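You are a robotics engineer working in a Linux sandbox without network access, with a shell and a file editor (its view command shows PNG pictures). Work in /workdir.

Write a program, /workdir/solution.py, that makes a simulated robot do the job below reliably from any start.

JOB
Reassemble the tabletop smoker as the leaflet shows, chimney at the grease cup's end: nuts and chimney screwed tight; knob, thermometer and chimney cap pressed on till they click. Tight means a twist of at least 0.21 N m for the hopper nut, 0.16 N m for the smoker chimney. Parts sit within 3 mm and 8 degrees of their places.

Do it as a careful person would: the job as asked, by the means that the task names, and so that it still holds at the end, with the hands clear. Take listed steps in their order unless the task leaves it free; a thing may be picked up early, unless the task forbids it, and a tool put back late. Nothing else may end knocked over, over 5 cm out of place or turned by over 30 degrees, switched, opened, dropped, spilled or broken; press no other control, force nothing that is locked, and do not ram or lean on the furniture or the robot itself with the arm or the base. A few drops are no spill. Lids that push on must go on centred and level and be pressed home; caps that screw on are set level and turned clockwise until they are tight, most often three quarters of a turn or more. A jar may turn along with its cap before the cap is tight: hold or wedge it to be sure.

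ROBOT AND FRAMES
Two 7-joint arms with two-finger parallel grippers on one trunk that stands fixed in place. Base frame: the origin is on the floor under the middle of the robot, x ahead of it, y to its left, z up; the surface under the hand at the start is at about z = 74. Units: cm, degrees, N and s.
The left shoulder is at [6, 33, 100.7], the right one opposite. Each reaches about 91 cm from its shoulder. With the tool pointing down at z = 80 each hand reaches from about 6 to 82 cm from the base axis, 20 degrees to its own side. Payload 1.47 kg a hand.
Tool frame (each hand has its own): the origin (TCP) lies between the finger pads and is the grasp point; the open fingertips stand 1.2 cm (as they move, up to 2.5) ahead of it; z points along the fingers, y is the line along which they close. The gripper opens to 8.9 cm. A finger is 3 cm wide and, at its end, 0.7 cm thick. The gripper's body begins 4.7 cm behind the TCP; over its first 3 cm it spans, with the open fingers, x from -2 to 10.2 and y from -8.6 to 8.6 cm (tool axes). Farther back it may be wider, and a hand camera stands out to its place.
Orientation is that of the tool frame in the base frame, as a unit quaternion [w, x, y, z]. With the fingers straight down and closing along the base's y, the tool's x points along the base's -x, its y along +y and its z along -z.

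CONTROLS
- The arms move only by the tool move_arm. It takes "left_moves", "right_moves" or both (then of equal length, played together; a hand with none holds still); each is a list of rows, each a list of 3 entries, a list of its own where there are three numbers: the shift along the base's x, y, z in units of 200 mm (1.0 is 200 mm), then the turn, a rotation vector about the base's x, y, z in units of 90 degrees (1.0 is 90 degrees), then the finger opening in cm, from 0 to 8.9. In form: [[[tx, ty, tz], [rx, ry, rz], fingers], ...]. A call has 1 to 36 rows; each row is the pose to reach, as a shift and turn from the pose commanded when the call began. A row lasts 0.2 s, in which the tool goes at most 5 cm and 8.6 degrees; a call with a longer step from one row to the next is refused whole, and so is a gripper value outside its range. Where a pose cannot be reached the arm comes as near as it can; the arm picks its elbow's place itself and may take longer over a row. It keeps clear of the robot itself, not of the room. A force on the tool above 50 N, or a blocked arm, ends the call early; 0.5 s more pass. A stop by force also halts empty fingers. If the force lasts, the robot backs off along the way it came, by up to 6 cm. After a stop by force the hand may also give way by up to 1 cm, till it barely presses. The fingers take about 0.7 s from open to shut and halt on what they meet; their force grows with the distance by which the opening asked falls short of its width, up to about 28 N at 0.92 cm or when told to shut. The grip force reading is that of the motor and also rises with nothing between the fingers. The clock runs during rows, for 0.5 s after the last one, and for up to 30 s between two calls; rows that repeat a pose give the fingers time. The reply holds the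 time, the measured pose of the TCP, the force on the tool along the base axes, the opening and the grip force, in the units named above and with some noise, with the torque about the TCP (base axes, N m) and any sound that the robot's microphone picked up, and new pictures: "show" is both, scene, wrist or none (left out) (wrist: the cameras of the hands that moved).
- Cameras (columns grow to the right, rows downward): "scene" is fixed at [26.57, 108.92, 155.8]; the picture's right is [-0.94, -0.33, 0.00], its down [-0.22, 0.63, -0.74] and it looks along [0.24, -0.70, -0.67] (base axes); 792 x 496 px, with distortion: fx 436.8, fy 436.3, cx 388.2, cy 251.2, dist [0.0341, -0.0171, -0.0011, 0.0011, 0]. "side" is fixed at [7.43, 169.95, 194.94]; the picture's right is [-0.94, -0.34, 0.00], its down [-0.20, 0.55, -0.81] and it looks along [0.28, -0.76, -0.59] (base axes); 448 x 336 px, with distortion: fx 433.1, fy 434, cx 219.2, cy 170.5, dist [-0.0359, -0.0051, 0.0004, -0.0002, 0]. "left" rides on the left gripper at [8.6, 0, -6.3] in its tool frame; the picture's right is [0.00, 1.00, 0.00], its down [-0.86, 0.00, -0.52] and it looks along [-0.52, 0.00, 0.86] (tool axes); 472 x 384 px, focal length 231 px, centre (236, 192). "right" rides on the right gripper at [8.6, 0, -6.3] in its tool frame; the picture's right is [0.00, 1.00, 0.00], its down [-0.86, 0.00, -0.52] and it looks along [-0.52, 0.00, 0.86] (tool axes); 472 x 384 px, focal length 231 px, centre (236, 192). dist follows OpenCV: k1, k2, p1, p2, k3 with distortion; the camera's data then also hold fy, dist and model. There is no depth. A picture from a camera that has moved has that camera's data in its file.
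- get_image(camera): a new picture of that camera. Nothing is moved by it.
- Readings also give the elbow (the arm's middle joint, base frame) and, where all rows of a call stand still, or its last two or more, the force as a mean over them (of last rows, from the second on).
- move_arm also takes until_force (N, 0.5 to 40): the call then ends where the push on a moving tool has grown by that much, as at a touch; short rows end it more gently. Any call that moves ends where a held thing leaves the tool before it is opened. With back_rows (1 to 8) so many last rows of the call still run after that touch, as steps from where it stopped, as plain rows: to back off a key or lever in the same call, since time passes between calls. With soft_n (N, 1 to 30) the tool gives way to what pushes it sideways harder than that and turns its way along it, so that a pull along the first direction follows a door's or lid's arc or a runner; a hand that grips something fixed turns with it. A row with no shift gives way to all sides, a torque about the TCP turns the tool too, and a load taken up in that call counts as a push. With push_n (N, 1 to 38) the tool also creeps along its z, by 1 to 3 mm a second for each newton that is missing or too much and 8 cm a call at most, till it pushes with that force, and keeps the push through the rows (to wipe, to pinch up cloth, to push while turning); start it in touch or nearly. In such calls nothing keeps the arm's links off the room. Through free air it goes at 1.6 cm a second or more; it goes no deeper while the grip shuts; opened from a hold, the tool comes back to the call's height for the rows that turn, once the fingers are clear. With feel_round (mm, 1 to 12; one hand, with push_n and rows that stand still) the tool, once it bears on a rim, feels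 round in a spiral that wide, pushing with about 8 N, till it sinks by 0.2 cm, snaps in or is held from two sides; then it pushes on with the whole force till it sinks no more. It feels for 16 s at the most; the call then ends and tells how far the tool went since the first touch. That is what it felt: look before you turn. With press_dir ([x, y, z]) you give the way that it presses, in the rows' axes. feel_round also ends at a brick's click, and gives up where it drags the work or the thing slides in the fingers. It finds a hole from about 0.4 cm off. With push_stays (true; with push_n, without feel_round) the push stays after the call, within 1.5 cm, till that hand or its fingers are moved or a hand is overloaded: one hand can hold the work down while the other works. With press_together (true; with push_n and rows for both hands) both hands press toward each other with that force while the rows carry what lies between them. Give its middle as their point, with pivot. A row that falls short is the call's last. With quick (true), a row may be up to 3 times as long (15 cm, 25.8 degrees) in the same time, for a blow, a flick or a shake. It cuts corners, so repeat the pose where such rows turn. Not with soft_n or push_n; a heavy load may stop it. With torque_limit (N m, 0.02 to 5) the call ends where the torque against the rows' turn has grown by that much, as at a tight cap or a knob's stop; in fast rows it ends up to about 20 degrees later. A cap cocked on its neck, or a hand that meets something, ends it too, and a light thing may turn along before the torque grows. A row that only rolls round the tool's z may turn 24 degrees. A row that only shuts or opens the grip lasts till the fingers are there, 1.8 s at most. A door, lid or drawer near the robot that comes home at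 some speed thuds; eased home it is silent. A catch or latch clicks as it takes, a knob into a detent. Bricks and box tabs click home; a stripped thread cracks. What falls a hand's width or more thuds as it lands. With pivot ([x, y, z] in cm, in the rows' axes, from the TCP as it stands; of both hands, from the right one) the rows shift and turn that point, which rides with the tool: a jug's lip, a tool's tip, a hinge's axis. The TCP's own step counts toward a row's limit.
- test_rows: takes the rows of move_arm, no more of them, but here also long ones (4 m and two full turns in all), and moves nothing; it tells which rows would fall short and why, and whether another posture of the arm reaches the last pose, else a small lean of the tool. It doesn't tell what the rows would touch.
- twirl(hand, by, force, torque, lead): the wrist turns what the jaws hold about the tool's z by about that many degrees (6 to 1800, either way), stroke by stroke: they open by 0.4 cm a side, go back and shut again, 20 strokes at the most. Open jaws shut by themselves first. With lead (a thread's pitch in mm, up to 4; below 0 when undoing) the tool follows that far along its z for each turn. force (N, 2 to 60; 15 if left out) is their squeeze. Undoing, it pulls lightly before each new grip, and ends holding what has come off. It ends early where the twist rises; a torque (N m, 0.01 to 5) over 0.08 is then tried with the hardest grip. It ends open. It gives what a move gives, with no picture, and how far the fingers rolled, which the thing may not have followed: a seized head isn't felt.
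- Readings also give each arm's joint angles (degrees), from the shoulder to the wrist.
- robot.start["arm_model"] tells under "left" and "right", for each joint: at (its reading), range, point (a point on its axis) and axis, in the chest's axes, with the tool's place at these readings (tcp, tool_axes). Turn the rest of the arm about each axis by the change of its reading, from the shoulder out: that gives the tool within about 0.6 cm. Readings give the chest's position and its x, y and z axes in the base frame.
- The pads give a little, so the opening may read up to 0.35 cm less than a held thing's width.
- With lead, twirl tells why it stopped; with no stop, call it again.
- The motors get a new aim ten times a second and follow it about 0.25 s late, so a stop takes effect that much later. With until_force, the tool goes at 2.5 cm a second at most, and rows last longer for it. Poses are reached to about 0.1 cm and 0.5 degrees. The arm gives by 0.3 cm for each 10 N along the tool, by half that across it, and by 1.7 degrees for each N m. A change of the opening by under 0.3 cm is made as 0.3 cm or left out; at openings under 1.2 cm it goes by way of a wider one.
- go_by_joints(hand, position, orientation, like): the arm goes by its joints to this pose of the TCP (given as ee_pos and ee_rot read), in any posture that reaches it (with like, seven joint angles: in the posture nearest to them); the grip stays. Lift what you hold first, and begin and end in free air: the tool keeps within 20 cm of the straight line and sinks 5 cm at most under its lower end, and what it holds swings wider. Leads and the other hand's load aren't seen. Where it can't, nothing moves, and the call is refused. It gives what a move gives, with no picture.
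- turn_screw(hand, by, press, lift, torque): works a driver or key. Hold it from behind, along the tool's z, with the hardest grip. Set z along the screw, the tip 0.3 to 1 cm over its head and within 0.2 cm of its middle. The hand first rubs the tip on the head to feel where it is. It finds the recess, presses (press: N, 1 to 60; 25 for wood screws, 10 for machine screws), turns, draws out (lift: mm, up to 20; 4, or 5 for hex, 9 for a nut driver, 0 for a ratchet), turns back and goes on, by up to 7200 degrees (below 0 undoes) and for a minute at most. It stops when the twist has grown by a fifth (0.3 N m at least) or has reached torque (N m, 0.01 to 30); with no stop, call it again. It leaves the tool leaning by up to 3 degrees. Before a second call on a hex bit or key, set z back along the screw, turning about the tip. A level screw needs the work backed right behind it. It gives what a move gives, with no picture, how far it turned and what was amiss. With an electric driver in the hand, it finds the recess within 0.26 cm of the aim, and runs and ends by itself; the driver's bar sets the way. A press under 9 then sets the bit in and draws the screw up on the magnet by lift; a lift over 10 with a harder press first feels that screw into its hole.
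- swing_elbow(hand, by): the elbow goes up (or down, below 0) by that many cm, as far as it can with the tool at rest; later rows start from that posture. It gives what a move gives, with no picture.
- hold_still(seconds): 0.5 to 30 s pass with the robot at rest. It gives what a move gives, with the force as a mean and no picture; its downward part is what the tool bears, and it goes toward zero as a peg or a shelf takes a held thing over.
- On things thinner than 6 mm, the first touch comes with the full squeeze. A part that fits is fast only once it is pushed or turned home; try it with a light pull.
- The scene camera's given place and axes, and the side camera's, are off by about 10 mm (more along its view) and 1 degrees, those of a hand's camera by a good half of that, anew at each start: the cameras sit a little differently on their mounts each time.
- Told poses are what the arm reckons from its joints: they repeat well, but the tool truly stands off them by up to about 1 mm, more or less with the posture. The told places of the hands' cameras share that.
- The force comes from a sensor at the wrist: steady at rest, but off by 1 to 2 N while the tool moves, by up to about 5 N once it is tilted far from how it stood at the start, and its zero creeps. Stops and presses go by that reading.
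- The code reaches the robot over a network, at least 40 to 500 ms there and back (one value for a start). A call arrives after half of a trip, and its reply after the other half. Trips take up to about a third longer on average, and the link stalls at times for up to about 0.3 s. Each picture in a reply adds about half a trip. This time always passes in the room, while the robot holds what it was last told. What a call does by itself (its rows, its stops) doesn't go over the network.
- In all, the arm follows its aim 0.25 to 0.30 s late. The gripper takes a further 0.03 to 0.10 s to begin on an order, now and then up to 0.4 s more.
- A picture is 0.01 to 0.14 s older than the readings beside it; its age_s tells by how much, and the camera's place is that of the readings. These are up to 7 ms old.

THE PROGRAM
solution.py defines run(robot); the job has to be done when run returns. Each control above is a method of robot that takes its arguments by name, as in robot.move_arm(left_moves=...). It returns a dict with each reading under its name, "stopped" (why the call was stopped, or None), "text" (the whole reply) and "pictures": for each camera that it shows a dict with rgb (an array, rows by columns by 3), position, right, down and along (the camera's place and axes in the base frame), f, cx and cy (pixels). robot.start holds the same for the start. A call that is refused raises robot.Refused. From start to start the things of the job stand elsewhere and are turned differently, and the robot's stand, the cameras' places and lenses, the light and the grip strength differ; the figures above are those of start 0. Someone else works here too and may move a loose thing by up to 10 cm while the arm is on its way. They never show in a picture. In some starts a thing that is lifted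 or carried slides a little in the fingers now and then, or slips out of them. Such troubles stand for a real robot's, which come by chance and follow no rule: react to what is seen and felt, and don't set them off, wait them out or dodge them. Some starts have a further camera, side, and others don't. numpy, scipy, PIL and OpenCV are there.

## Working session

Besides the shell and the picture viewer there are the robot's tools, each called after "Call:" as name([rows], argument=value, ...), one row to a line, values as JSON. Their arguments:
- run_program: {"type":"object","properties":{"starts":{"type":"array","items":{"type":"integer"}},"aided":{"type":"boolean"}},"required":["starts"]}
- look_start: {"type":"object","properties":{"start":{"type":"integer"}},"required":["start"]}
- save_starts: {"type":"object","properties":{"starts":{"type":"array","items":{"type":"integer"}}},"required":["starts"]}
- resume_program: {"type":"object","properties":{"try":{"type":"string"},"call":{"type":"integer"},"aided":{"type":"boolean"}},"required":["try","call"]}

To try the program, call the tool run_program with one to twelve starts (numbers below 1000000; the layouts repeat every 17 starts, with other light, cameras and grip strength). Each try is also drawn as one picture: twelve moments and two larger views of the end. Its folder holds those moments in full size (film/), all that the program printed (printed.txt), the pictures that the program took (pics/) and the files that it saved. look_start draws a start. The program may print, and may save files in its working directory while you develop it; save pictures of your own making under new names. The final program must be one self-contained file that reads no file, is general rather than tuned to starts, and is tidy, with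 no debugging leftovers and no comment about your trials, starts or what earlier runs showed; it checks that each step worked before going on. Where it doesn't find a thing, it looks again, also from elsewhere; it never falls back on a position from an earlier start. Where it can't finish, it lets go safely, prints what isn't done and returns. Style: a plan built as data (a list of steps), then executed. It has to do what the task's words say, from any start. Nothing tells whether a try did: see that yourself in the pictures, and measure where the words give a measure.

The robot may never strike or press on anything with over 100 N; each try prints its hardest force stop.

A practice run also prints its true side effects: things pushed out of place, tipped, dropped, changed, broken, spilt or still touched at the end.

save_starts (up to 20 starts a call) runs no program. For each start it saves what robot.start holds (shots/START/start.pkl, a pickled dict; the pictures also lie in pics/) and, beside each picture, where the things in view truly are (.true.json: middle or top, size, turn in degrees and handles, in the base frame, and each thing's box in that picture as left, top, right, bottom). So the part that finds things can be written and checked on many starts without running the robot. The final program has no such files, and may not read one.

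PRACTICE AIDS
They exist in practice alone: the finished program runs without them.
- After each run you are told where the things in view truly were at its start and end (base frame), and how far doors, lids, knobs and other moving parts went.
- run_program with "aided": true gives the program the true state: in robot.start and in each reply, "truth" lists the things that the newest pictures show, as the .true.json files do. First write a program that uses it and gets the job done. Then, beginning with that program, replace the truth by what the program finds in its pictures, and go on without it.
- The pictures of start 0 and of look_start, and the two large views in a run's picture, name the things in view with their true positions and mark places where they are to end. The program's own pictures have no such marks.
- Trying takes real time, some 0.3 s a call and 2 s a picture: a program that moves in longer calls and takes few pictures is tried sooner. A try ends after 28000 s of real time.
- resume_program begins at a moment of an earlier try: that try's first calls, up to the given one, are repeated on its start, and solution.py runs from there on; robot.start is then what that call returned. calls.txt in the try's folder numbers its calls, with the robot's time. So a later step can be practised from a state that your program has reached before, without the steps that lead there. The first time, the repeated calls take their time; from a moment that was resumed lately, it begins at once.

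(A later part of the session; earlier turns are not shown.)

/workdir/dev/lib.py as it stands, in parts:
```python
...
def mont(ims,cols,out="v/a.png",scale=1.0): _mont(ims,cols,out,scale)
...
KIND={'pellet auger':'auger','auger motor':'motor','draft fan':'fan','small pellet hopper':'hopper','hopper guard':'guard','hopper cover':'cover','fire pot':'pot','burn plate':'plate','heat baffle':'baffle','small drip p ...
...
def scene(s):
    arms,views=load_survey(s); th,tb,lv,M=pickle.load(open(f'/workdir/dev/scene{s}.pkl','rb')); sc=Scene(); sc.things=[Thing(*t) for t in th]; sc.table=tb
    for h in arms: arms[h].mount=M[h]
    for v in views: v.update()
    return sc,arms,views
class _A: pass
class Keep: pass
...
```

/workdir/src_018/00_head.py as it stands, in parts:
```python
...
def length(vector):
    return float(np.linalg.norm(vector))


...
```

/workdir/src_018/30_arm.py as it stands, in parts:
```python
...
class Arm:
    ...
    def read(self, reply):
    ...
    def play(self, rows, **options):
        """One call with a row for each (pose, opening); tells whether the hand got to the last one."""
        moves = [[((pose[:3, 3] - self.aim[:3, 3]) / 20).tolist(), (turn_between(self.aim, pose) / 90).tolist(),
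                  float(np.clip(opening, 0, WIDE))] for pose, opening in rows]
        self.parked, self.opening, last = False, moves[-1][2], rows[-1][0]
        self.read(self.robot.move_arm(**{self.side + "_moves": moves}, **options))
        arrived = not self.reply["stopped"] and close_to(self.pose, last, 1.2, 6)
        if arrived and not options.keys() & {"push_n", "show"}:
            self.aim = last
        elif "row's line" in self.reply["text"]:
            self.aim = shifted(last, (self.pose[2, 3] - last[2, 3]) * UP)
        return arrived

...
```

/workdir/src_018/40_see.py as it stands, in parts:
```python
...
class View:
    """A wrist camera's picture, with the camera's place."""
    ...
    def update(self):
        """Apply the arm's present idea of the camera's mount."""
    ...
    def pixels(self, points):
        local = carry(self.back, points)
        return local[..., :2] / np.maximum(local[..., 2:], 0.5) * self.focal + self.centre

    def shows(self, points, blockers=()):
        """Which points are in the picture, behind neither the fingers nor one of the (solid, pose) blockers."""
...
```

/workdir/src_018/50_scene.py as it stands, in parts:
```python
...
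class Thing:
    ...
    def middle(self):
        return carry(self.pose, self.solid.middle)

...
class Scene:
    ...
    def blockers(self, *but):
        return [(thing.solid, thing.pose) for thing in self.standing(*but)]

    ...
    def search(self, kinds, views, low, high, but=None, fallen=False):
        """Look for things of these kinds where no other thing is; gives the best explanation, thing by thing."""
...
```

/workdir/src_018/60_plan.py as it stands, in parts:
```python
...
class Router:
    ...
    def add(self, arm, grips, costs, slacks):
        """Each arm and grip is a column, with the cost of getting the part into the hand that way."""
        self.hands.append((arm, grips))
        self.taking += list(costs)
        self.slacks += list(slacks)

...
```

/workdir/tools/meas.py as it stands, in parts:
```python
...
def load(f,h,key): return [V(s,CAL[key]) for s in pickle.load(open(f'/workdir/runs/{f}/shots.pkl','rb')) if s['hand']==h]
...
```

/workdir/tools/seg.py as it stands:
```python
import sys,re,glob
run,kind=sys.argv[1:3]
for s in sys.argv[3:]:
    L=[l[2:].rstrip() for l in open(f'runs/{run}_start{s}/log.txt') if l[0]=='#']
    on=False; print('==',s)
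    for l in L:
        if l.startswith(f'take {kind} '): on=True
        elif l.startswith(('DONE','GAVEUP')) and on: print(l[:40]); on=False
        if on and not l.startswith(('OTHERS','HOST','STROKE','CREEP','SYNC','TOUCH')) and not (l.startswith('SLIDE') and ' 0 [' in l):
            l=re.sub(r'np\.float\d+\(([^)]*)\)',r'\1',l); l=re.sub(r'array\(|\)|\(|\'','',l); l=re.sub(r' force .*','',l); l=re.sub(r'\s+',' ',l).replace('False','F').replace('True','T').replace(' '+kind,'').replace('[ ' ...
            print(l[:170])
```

```bash
cd /workdir; cat > dev/slips.py <<'E'
import glob,re,sys,numpy as np
for f in sorted(glob.glob('runs/01[2-9]_start*/log.txt')+glob.glob('runs/0[2-9]?_start*/log.txt')):
    L=open(f).read().split('\n'); g=None; drop=False; last=None; out=[]
    for i,l in enumerate(L):
        m=re.search(r'ee_pos: \[(.*?)\]',l)
        if m: last=np.array(m[1].split(','),float)
        if l.startswith('# gap'): g=last; drop=False
        if l.startswith('# DROP'): drop=True
        if 'TROUBLE' in l and 'slipped' in l and not drop:
            k=l.split()[3]; nxt=[x for x in L[i+1:i+400] if x.startswith(('# TROUBLE','# SEAT','# DOWN','# GAVE'))][:1]
            out.append('%s up%.0f d%.0f %s'%(k,(last-g)[2],np.linalg.norm((last-g)[:2]),'ok' if nxt and nxt[0].startswith(('# SEAT','# DOWN')) else 'BAD'))
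    if out: print(f[5:-8],'; '.join(out))
E
python dev/slips.py; python tools/seg.py 018 hopper 67 | cut -c1-190 | grep -v ^CHECK | head -12;  python tools/seg.py 018 thermometer 51 55 | cut -c1-190 | grep -v ^CHECK | head -48
```

```text
014_start37 auger up11 d4 BAD
014_start45 nut up11 d13 ok; pan up15 d34 BAD
014_start47 knob up2 d0 ok
014_start49 fan up15 d0 BAD
017_start34 hood up20 d44 BAD
017_start37 chimney up10 d10 ok
017_start45 motor up13 d0 ok
017_start47 cover up6 d8 ok; pot up8 d34 ok
017_start49 cup up5 d3 ok
018_start53 knob up10 d3 BAD; knob up2 d5 ok; guard up18 d26 ok; cover up11 d3 ok
018_start55 motor up15 d9 ok
018_start58 hopper up13 d2 ok; nut up8 d18 BAD; cup up12 d3 BAD; cap up9 d14 BAD; cap up15 d19 ok
018_start61 thermometer up12 d1 ok
018_start64 nut up2 d0 ok; cup up11 d1 BAD; baffle up3 d4 ok
018_start66 baffle up3 d6 BAD
018_start67 motor up13 d0 BAD; motor up8 d3 ok; hopper up15 d24 BAD
== 67
take right tilt 0 cost 0.1
REFINE score 0.61 moved [-0.01 -0.02 -0.07] at [59.85 -38.83 78.38] tilt 0
gap 0.24 of 0.28
TROUBLE the slipped out of the fingers
FIND [0.0, [65. , -14.8, 81.3], 0, F, 0.23, [67. , -22.9, 85.2], 50, T, 0.33, [64.8, -25.4, 85.9], 94, T, 0.15, [65.5, -14.7, 81.6], 1, T]
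FIND [0.0, [65. , -14.8, 81.3], 0, F, 0.23, [65.8, -17.3, 81.6], 6, T, 0.23, [67. , -22.9, 85.2], 50, T, 0.15, [65.5, -14.7, 81.6], 1, T]
FIND [0.0, [65. , -14.8, 81.3], 0, F, 0.17, [83.9, 40.5, 82.1], 3, T, 0.36, [86.4, 34.7, 88.1], 100, T, 0.15, [65.5, -14.7, 81.6], 1, T]
FIND [0.0, [65.3, -14.7, 81.3], 0, F, 0.16, [64.9, -34.4, 80.], 89, T, 0.31, [64.8, -25.4, 80.9], 1, T, 0.11, [66.1, -14.4, 81.5], 2, T]
TROUBLE the is not to be found
FIND [0.28, [68.5, -36.4, 76.2], 41, F, 0.0, [65.7, -15.1, 81.3], 0, F, 0.39, [70.2, -28.4, 77.7], 49, T, 0.24, [65.1, -26.3, 84.8], 11, T, 0.11, [66. , -15.1, 80.4], 3, 
SHORTFALL left [-0.6 -0.4 -1.4] [0. 1. -1.] [26.8 60.1 42.4 55.7 -54.7 47.1 31.7]
== 51
take left tilt 20 cost 8.0
REFINE score 0.49 moved [-0.07 -0.01 -0.] at [78.4 11.69 75.95] tilt 0
gap 4.11 of 4.20
DROP row 11/12 [60.5 10.2 97.9] smoker [60. 19.]
TROUBLE the slipped out of the fingers
FIND [0.2, [63.8, 12.1, 93.6], 12, T, 0.45, [60.1, 9.9, 93.7], 57, T]
FIND [0.25, [60.3, 28.4, 91.1], 9, T, 0.46, [60. , 9.9, 93.6], 57, T]
FIND [0.24, [82.2, 33.2, 74.2], 57, F, 0.26, [85.7, 12.9, 74.7], 60, T, 0.3, [86. , 9.6, 74.1], 23, T]
FIND [0.25, [60.5, 28.8, 92.4], 14, T, 0.46, [60. , 9.9, 93.6], 57, T]
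take left tilt 1 cost 8.0
REFINE score 0.51 moved [-0.13 -0.03 0.04] at [61.15 10.95 94.69] tilt 59
TROUBLE the fingers met something on their way down to the
FIND [0.25, [64.8, 14.1, 95.4], 71, T, 0.54, [60. , 9.9, 93.3], 57, T]
FIND [0.24, [49.6, -8.2, 80.6], 58, T, 0.51, [60. , 10. , 93.7], 57, T]
take left tilt 11 cost 10.5
REFINE score 0.42 moved [-0.03 -0.18 -0.04] at [61.21 10.87 94.67] tilt 57
TROUBLE the fingers met something on their way down to the
FIND [0.22, [62.9, 14.8, 94.8], 66, T, 0.49, [60. , 9.8, 93.8], 58, T]
FIND [0.25, [50.5, -6.3, 80.5], 58, T, 0.48, [60. , 9.9, 93.8], 58, T]
FIND [0.22, [96.2, 34.5, 74.2], 57, F, 0.28, [85.3, 8.5, 73.5], 13, T, 0.31, [90. , 32.2, 81.], 62, T]
FIND [0.27, [60. , 27.6, 91.5], 18, T, 0.48, [60. , 9.9, 93.8], 58, T]
take left tilt 6 cost 11.6
REFINE score 0.51 moved [-0.11 0.03 -0.13] at [61.16 10.95 94.65] tilt 58
TROUBLE the fingers met something on their way down to the
GAVEUP the fingers met something on thei
== 55
take left tilt 8 cost 2.6
REFINE score 0.53 moved [-0.02 0.08 -0.02] at [73.03 6.66 75.89] tilt 0
gap 4.15 of 4.20
DROP row 11/12 [55.8 5.1 97.5] smoker [55. 13.9]
TROUBLE the slipped out of the fingers
FIND [0.24, [62.3, 4.9, 95.5], 91, T, 0.31, [55.8, 5.1, 95.], 87, T]
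FIND [0.27, [75.6, 23.6, 74.2], 57, F, 0.26, [44.5, -14.7, 82.], 63, T, 0.25, [70.1, 11.9, 73.8], 56, T]
FIND [0.29, [79.4, 22.3, 74.], 0, F, 0.31, [78.4, 19.4, 74.], 41, T, 0.32, [79. , 22.1, 74.2], 11, T]
FIND [0.26, [75.6, 25.4, 74.2], 57, F, 0.26, [45.4, -16.4, 82.9], 72, T, 0.25, [70.1, 11.9, 73.8], 56, T]
TROUBLE the is not to be found
FIND [0.11, [65.4, -2.4, 90.6], 59, T, 0.11, [61.6, 9.6, 92.1], 63, T]
FIND [0.41, [70. , 11.7, 74.2], 57, F, 0.27, [44.8, -13.9, 81.3], 49, T, 0.43, [70. , 11.8, 74.1], 58, T]
take left tilt 14 cost 10.5
REFINE score 0.37 moved [0.23 0.35 -0.02] at [71.66 11.33 75.29] tilt 57
gap 4.25 of 4.20
DOWN short 0.08 tilt 66 [52. 43.] part tilt 0
take left tilt 0 cost 0.7
REFINE score 0.27 moved [0.57 -0.84 0.26] at [51.05 42.73 75.28] tilt 57
TROUBLE the is not where it was
FIND [0.38, [52.6, 42.1, 74.2], 57, F, 0.28, [50.5, 42.7, 78.], 178, T, 0.47, [52.6, 42.1, 74.1], 58, T]
FIND [0.37, [52.5, 42.1, 74.2], 57, F, 0.34, [47.1, 44.5, 75.6], 92, T, 0.49, [52.6, 42.1, 74.1], 58, T]
```

```bash
cd /workdir; cat > dev/mkcases.py <<'E'
from dev.lib import *
import sys
cases=[]
for run,starts in (('018',(51,52,53,54,55,58,59,61,63,64,66,67)),):
  for s in starts:
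    truth_now={}; cur=None
    for n,k,d in read(f'/workdir/runs/{run}_start{s}'):
        if n!='keep':
            if isinstance(d,dict) and d.get('truth') and d.get('pictures') is not None:
                tr=d['truth']; tr=tr.get('things',[]) if isinstance(tr,dict) else tr
                by={}
                for o in tr:
                    if o['name'] in KIND or o['name']=='smoker chimney': by.setdefault(KIND.get(o['name'],'chimney'),[]).append((o['centre'],o.get('yaw'),o.get('tilt') or 0))
                for kk,v in by.items(): truth_now[kk]=v
            continue
        if k=='grip' and d['things'][d['thing']][0] in truth_now: truth_now.pop(d['things'][d['thing']][0]); 
        if k=='grip' and cur is not None and cur['thing']==d['thing'] and 'gripped' not in cur: cur['gripped']=d['things'][d['thing']][1]
        if k=='relocate':
            if cur is None or cur['thing']!=d['thing'] or 'gripped' in cur:
                cur=dict(run=run,s=s,thing=d['thing'],kind=d['things'][d['thing']][0],first=d,stages=[],takes=[]); cases.append(cur)
            cur['stages'].append(d['views']); cur['truth']=truth_now.get(cur['kind'])
        if k=='take' and cur is not None and cur['thing']==d['thing'] and 'gripped' not in cur:
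            cur['takes'].append(d['views']); cur['truth']=truth_now.get(cur['kind'])
for i,c in enumerate(cases):
    seen=set(); pool=[]
    for vs in c['stages']:
        for v in vs:
            key=v[1].tobytes()
            if key not in seen: seen.add(key); pool.append(v)
    c['counts']=[len(v) for v in c['stages']]; c['pool']=pool[:17]; c['takes']=c['takes'][:3]; del c['stages']; c['first']['views']=None
pickle.dump(cases,open('dev/cases.pkl','wb')); print(len(cases))
print(' | '.join('%d %d %s %s'%(i,c['s'],c['kind'],'?' if not c['truth'] else 't%s'%c['truth'][0][2]) for i,c in enumerate(cases) if not c['truth'] or c['truth'][0][2]>3))
E
python -m dev.mkcases
cat >> dev/lib.py <<'E'
def mkviews(arms,raw):
    out=[]
    for h,tool,gap,told,f,c,png in raw:
        v=View.__new__(View); v.arm=arms[h]; v.tool=tool; v.gap=gap; v.told=told; v.focal=f; v.centre=c; v.rgb=cv2.imdecode(png,1); v.update(); out.append(v)
    return out
_C=[]
def case(i):
    if not _C: _C.extend(pickle.load(open('/workdir/dev/cases.pkl','rb')))
    c=_C[i]; d=c['first']; K=Keep(); K.__dict__.update(c); sc=K.scene=Scene(); sc.table=d['table']; sc.level=d['level']
    for (kd,p,f),(lost,askew,holder) in zip(d['things'],d['flags']): t=Thing(kd,p.copy()); t.seated=f; t.lost=lost; t.askew=askew; sc.things.append(t)
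    K.thing=sc.things[c['thing']]; K.arms={}
    for h,(m,w) in d['arms'].items(): a=K.arms[h]=_A(); a.mount=m; a.wood=w; a.side=h
    K.views=mkviews(K.arms,c['pool']); K.takes=[mkviews(K.arms,t) for t in c['takes']]
    K.true=None if not c['truth'] else min(c['truth'],key=lambda t:length(np.array(t[0][:2])-K.thing.middle[:2]))
    return K
def around(v,p,r=5,size=190):
    c=v.pixels(np.array([p],float))[0]; h=r*v.focal/length(v.eye-p); M=np.array([[size/2/h,0,size/2-c[0]*size/2/h],[0,size/2/h,size/2-c[1]*size/2/h]])
    return cv2.warpAffine((255*(v.rgb[...,::-1]/255.)**.75).astype(np.uint8),M,(size,size),flags=cv2.INTER_CUBIC)
E
```

```text
100
2 51 pot t32 | 3 51 plate t119 | 5 51 thermometer ? | 6 51 chimney ? | 7 52 fan t90 | 10 52 plate t119 | 12 52 thermometer ? | 13 52 chimney ? | 14 53 knob t90 | 21 53 cup t90 | 26 54 fan t86 | 28 54 cup t90 | 32 54 thermometer ? | 39 55 thermometer ? | 40 55 thermometer ? | 41 55 chimney ? | 46 58 cup t90 | 48 58 baffle t4 | 50 58 cap ? | 51 58 cap ? | 52 59 knob t90 | 59 59 thermometer ? | 60 61 fan t90 | 66 61 thermometer ? | 67 61 chimney ? | 68 63 knob t180 | 69 63 fan t90 | 73 63 baffle t5 | 74 63 grate t12 | 76 64 fan t90 | 80 64 cup t90 | 83 64 hood t145 | 85 66 fan t90 | 91 66 hood t145 | 92 67 thermometer ? | 95 67 hopper t90 | 97 67 pot t180 | 98 67 plate t119 | 99 67 baffle t4
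```

```bash
cd /workdir; cat > dev/t1.py <<'E'
from dev.lib import *
ims=[]
for i in (2,9,97,46,80,60,85,68,52):
    K=case(i); p=np.array(K.true[0]); vs=K.views+sum(K.takes,[])
    vs=[v for v in vs if v.shows(p[None]+[0,0,1.],K.scene.blockers(K.thing))[0]]; vs.sort(key=lambda v:length(v.eye-p))
    for v in (vs+vs+vs)[:3] if vs else []:
        im=around(v,p,5.5,170); cv2.putText(im,'%d %s t%d n%d'%(i,K.kind,K.true[2],len(vs)),(2,12),0,.42,(0,255,255)); ims.append(im)
mont(ims,9)
E
python -m dev.t1
```

```text
(no output)
```

View /workdir/v/a.png

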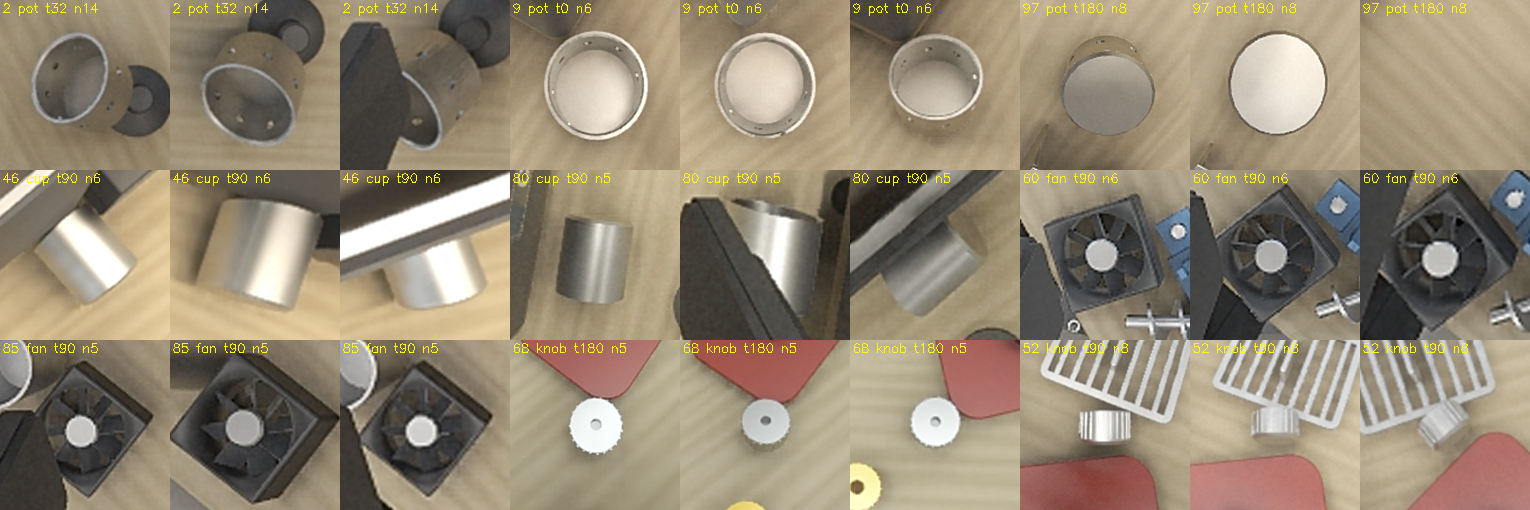

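```bash
cd /workdir; f(){ sed -E 's/ \| (wrist_torque|gripper_force|joint angles|mean)[^|]*//g; s/move_arm //; s/_moves//; s/\| pictures.*//' | cut -c1-230; }; grep -A7 'DROP hood' runs/018_start64/log.txt | f; grep -A6 'DROP hood' runs/018_start66/log.txt | f; for s in 52 55; do grep -e '^# SCREW' -e '^# STROKE' -e '^# CREEP' -e 'TROUBLE the nut' -e 'SEAT nut' -e 'SEARCH nut' runs/018_start$s/log.txt | awk '/STROKE/{n++; if(n%5) next} {print}' | grep -B10 -A7 TROUBLE | cut -c1-100; done
```

```text
# DROP hood row 19/22 [53.9 24.3 95.4] smoker [50.1 18.9]
713 [3988] {'left': 3} time_s: 1607.1 | ee_pos: [54.06, 24.15, 100.86] | wrist_force: [-0.3, -0.2, 1.3]| wrist_torque: [0.05, -0.05, -0.02] | opening: 2.11| joint angles: [-21.4, 6.7, 30.1, 102.6, 4.4, 76.0, -64.8]
714 [3990] {'left': 3} time_s: 1608.5 | ee_pos: [54.06, 24.15, 100.85] | wrist_force: [-0.4, -0.1, 1.2]| wrist_torque: [0.03, -0.07, -0.02] | opening: 0.0| joint angles: [-21.4, 6.7, 30.1, 102.6, 4.4, 76.0, -64.8]
# TROUBLE the hood slipped out of the fingers
715 [3994] {'left': 6} time_s: 1610.3 | ee_pos: [54.04, 24.16, 106.86] | wrist_force: [-0.3, 0.2, 1.0]| opening: 0.0| joint angles: [-20.9, 6.4, 29.8, 93.1, 4.4, 85.7, -63.9]
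716 [3998] {'left': 5, 'quick': True} time_s: 1612.1 | ee_pos: [45.94, 21.36, 100.68] | wrist_force: [-0.3, -0.4, 1.6]| opening: 8.88| joint angles: [-17.6, -37.1, 31.5, 149.8, 38.2, 36.5, -32.3]
717 [4001] swing_elbow {'hand': 'left', 'by': 25} time_s: 1613.4 | ee_pos: [45.93, 21.4, 100.54] | wrist_force: [-0.9, -0.3, 1.4]| opening: 8.88| joint angles: [8.9, -32.2, 6.7, 151.8, 11.9, 29.9, -13.3] | left hand out of reach, 
718 [4004] {'left': 2, 'show': 'wrist'} time_s: 1614.4 | ee_pos: [45.94, 21.4, 100.59] | wrist_force: [-1.0, -0.3, 1.4]| wrist_torque: [0.07, -0.02, 0.03] | opening: 8.88| joint angles: [8.8, -32.2, 6.8, 151.8, 12.0, 29.9, -13.4]
# DROP hood row 17/19 [58.4 12.9 97.2] smoker [55.   8.9]
647 [4146] {'left': 3} time_s: 1684.6 | ee_pos: [58.18, 13.14, 102.82] | wrist_force: [0.8, -0.1, 0.0]| wrist_torque: [0.04, 0.12, -0.03] | opening: 2.24| joint angles: [-2.4, 2.6, 20.9, 109.9, 9.2, 50.3, -74.4]
648 [4150] {'left': 3} time_s: 1686.3 | ee_pos: [58.17, 13.14, 102.81] | wrist_force: [0.7, 0.0, 0.0]| wrist_torque: [0.02, 0.11, -0.03] | opening: 0.0| joint angles: [-2.4, 2.6, 20.9, 109.9, 9.2, 50.3, -74.4]
# TROUBLE the hood slipped out of the fingers
649 [4154] {'left': 6} time_s: 1688.5 | ee_pos: [58.15, 13.16, 108.91] | wrist_force: [0.9, 0.1, -0.3]| opening: 0.0| joint angles: [-2.4, 1.4, 20.5, 101.2, 8.8, 60.0, -73.1]
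650 [4157] {'left': 5, 'quick': True} time_s: 1690.7 | ee_pos: [50.43, 10.1, 102.64] | wrist_force: [1.1, -0.6, -0.1]| opening: 8.85| joint angles: [-4.0, -18.1, 31.1, 135.4, 10.1, 29.3, 1.1]
651 [4160] {'left': 2, 'show': 'wrist'} time_s: 1692.0 | ee_pos: [50.43, 10.16, 102.66] | wrist_force: [0.8, 0.1, 0.1]| wrist_torque: [0.01, 0.11, -0.04] | opening: 8.85| joint angles: [-4.1, -18.1, 31.1, 135.4, 10.1, 29.4, 1.0]
# CREEP 0.18
# CREEP 0.13
# CREEP 0.07
# CREEP 0.03
# STROKE 24 False 3 [ 0.6 -0.3 -0.2] -0.09 z 0.09 [-0.08 -0.04]
# CREEP 0.19
# CREEP 0.18
# CREEP 0.13
# CREEP 0.08
# CREEP 0.05
# TROUBLE the nut does not get tight
# SCREW nut right span 160 tilt 0 high 0.08
# CREEP 0.24
# CREEP 0.30
# SEAT nut short 1.60 [ 0.4 -0.4 -0.9]
# SEARCH nut look_again short 1.58 [0.01 0.04]
# SEARCH nut feel_round short 0.74 [-0.05  0.01]
# SCREW nut right span 160 tilt 0 high 0.74
# CREEP 0.16
# CREEP 0.06
# CREEP 0.14
# CREEP 0.10
# CREEP 0.03
# CREEP 0.15
# CREEP 0.14
# CREEP 0.15
# CREEP 0.10
# CREEP 0.08
# TROUBLE the nut does not get tight
# SCREW nut right span 160 tilt 0 high 0.00
# CREEP 0.12
# CREEP 0.18
# CREEP 0.14
# CREEP 0.16
# CREEP 0.12
# CREEP 0.12
```

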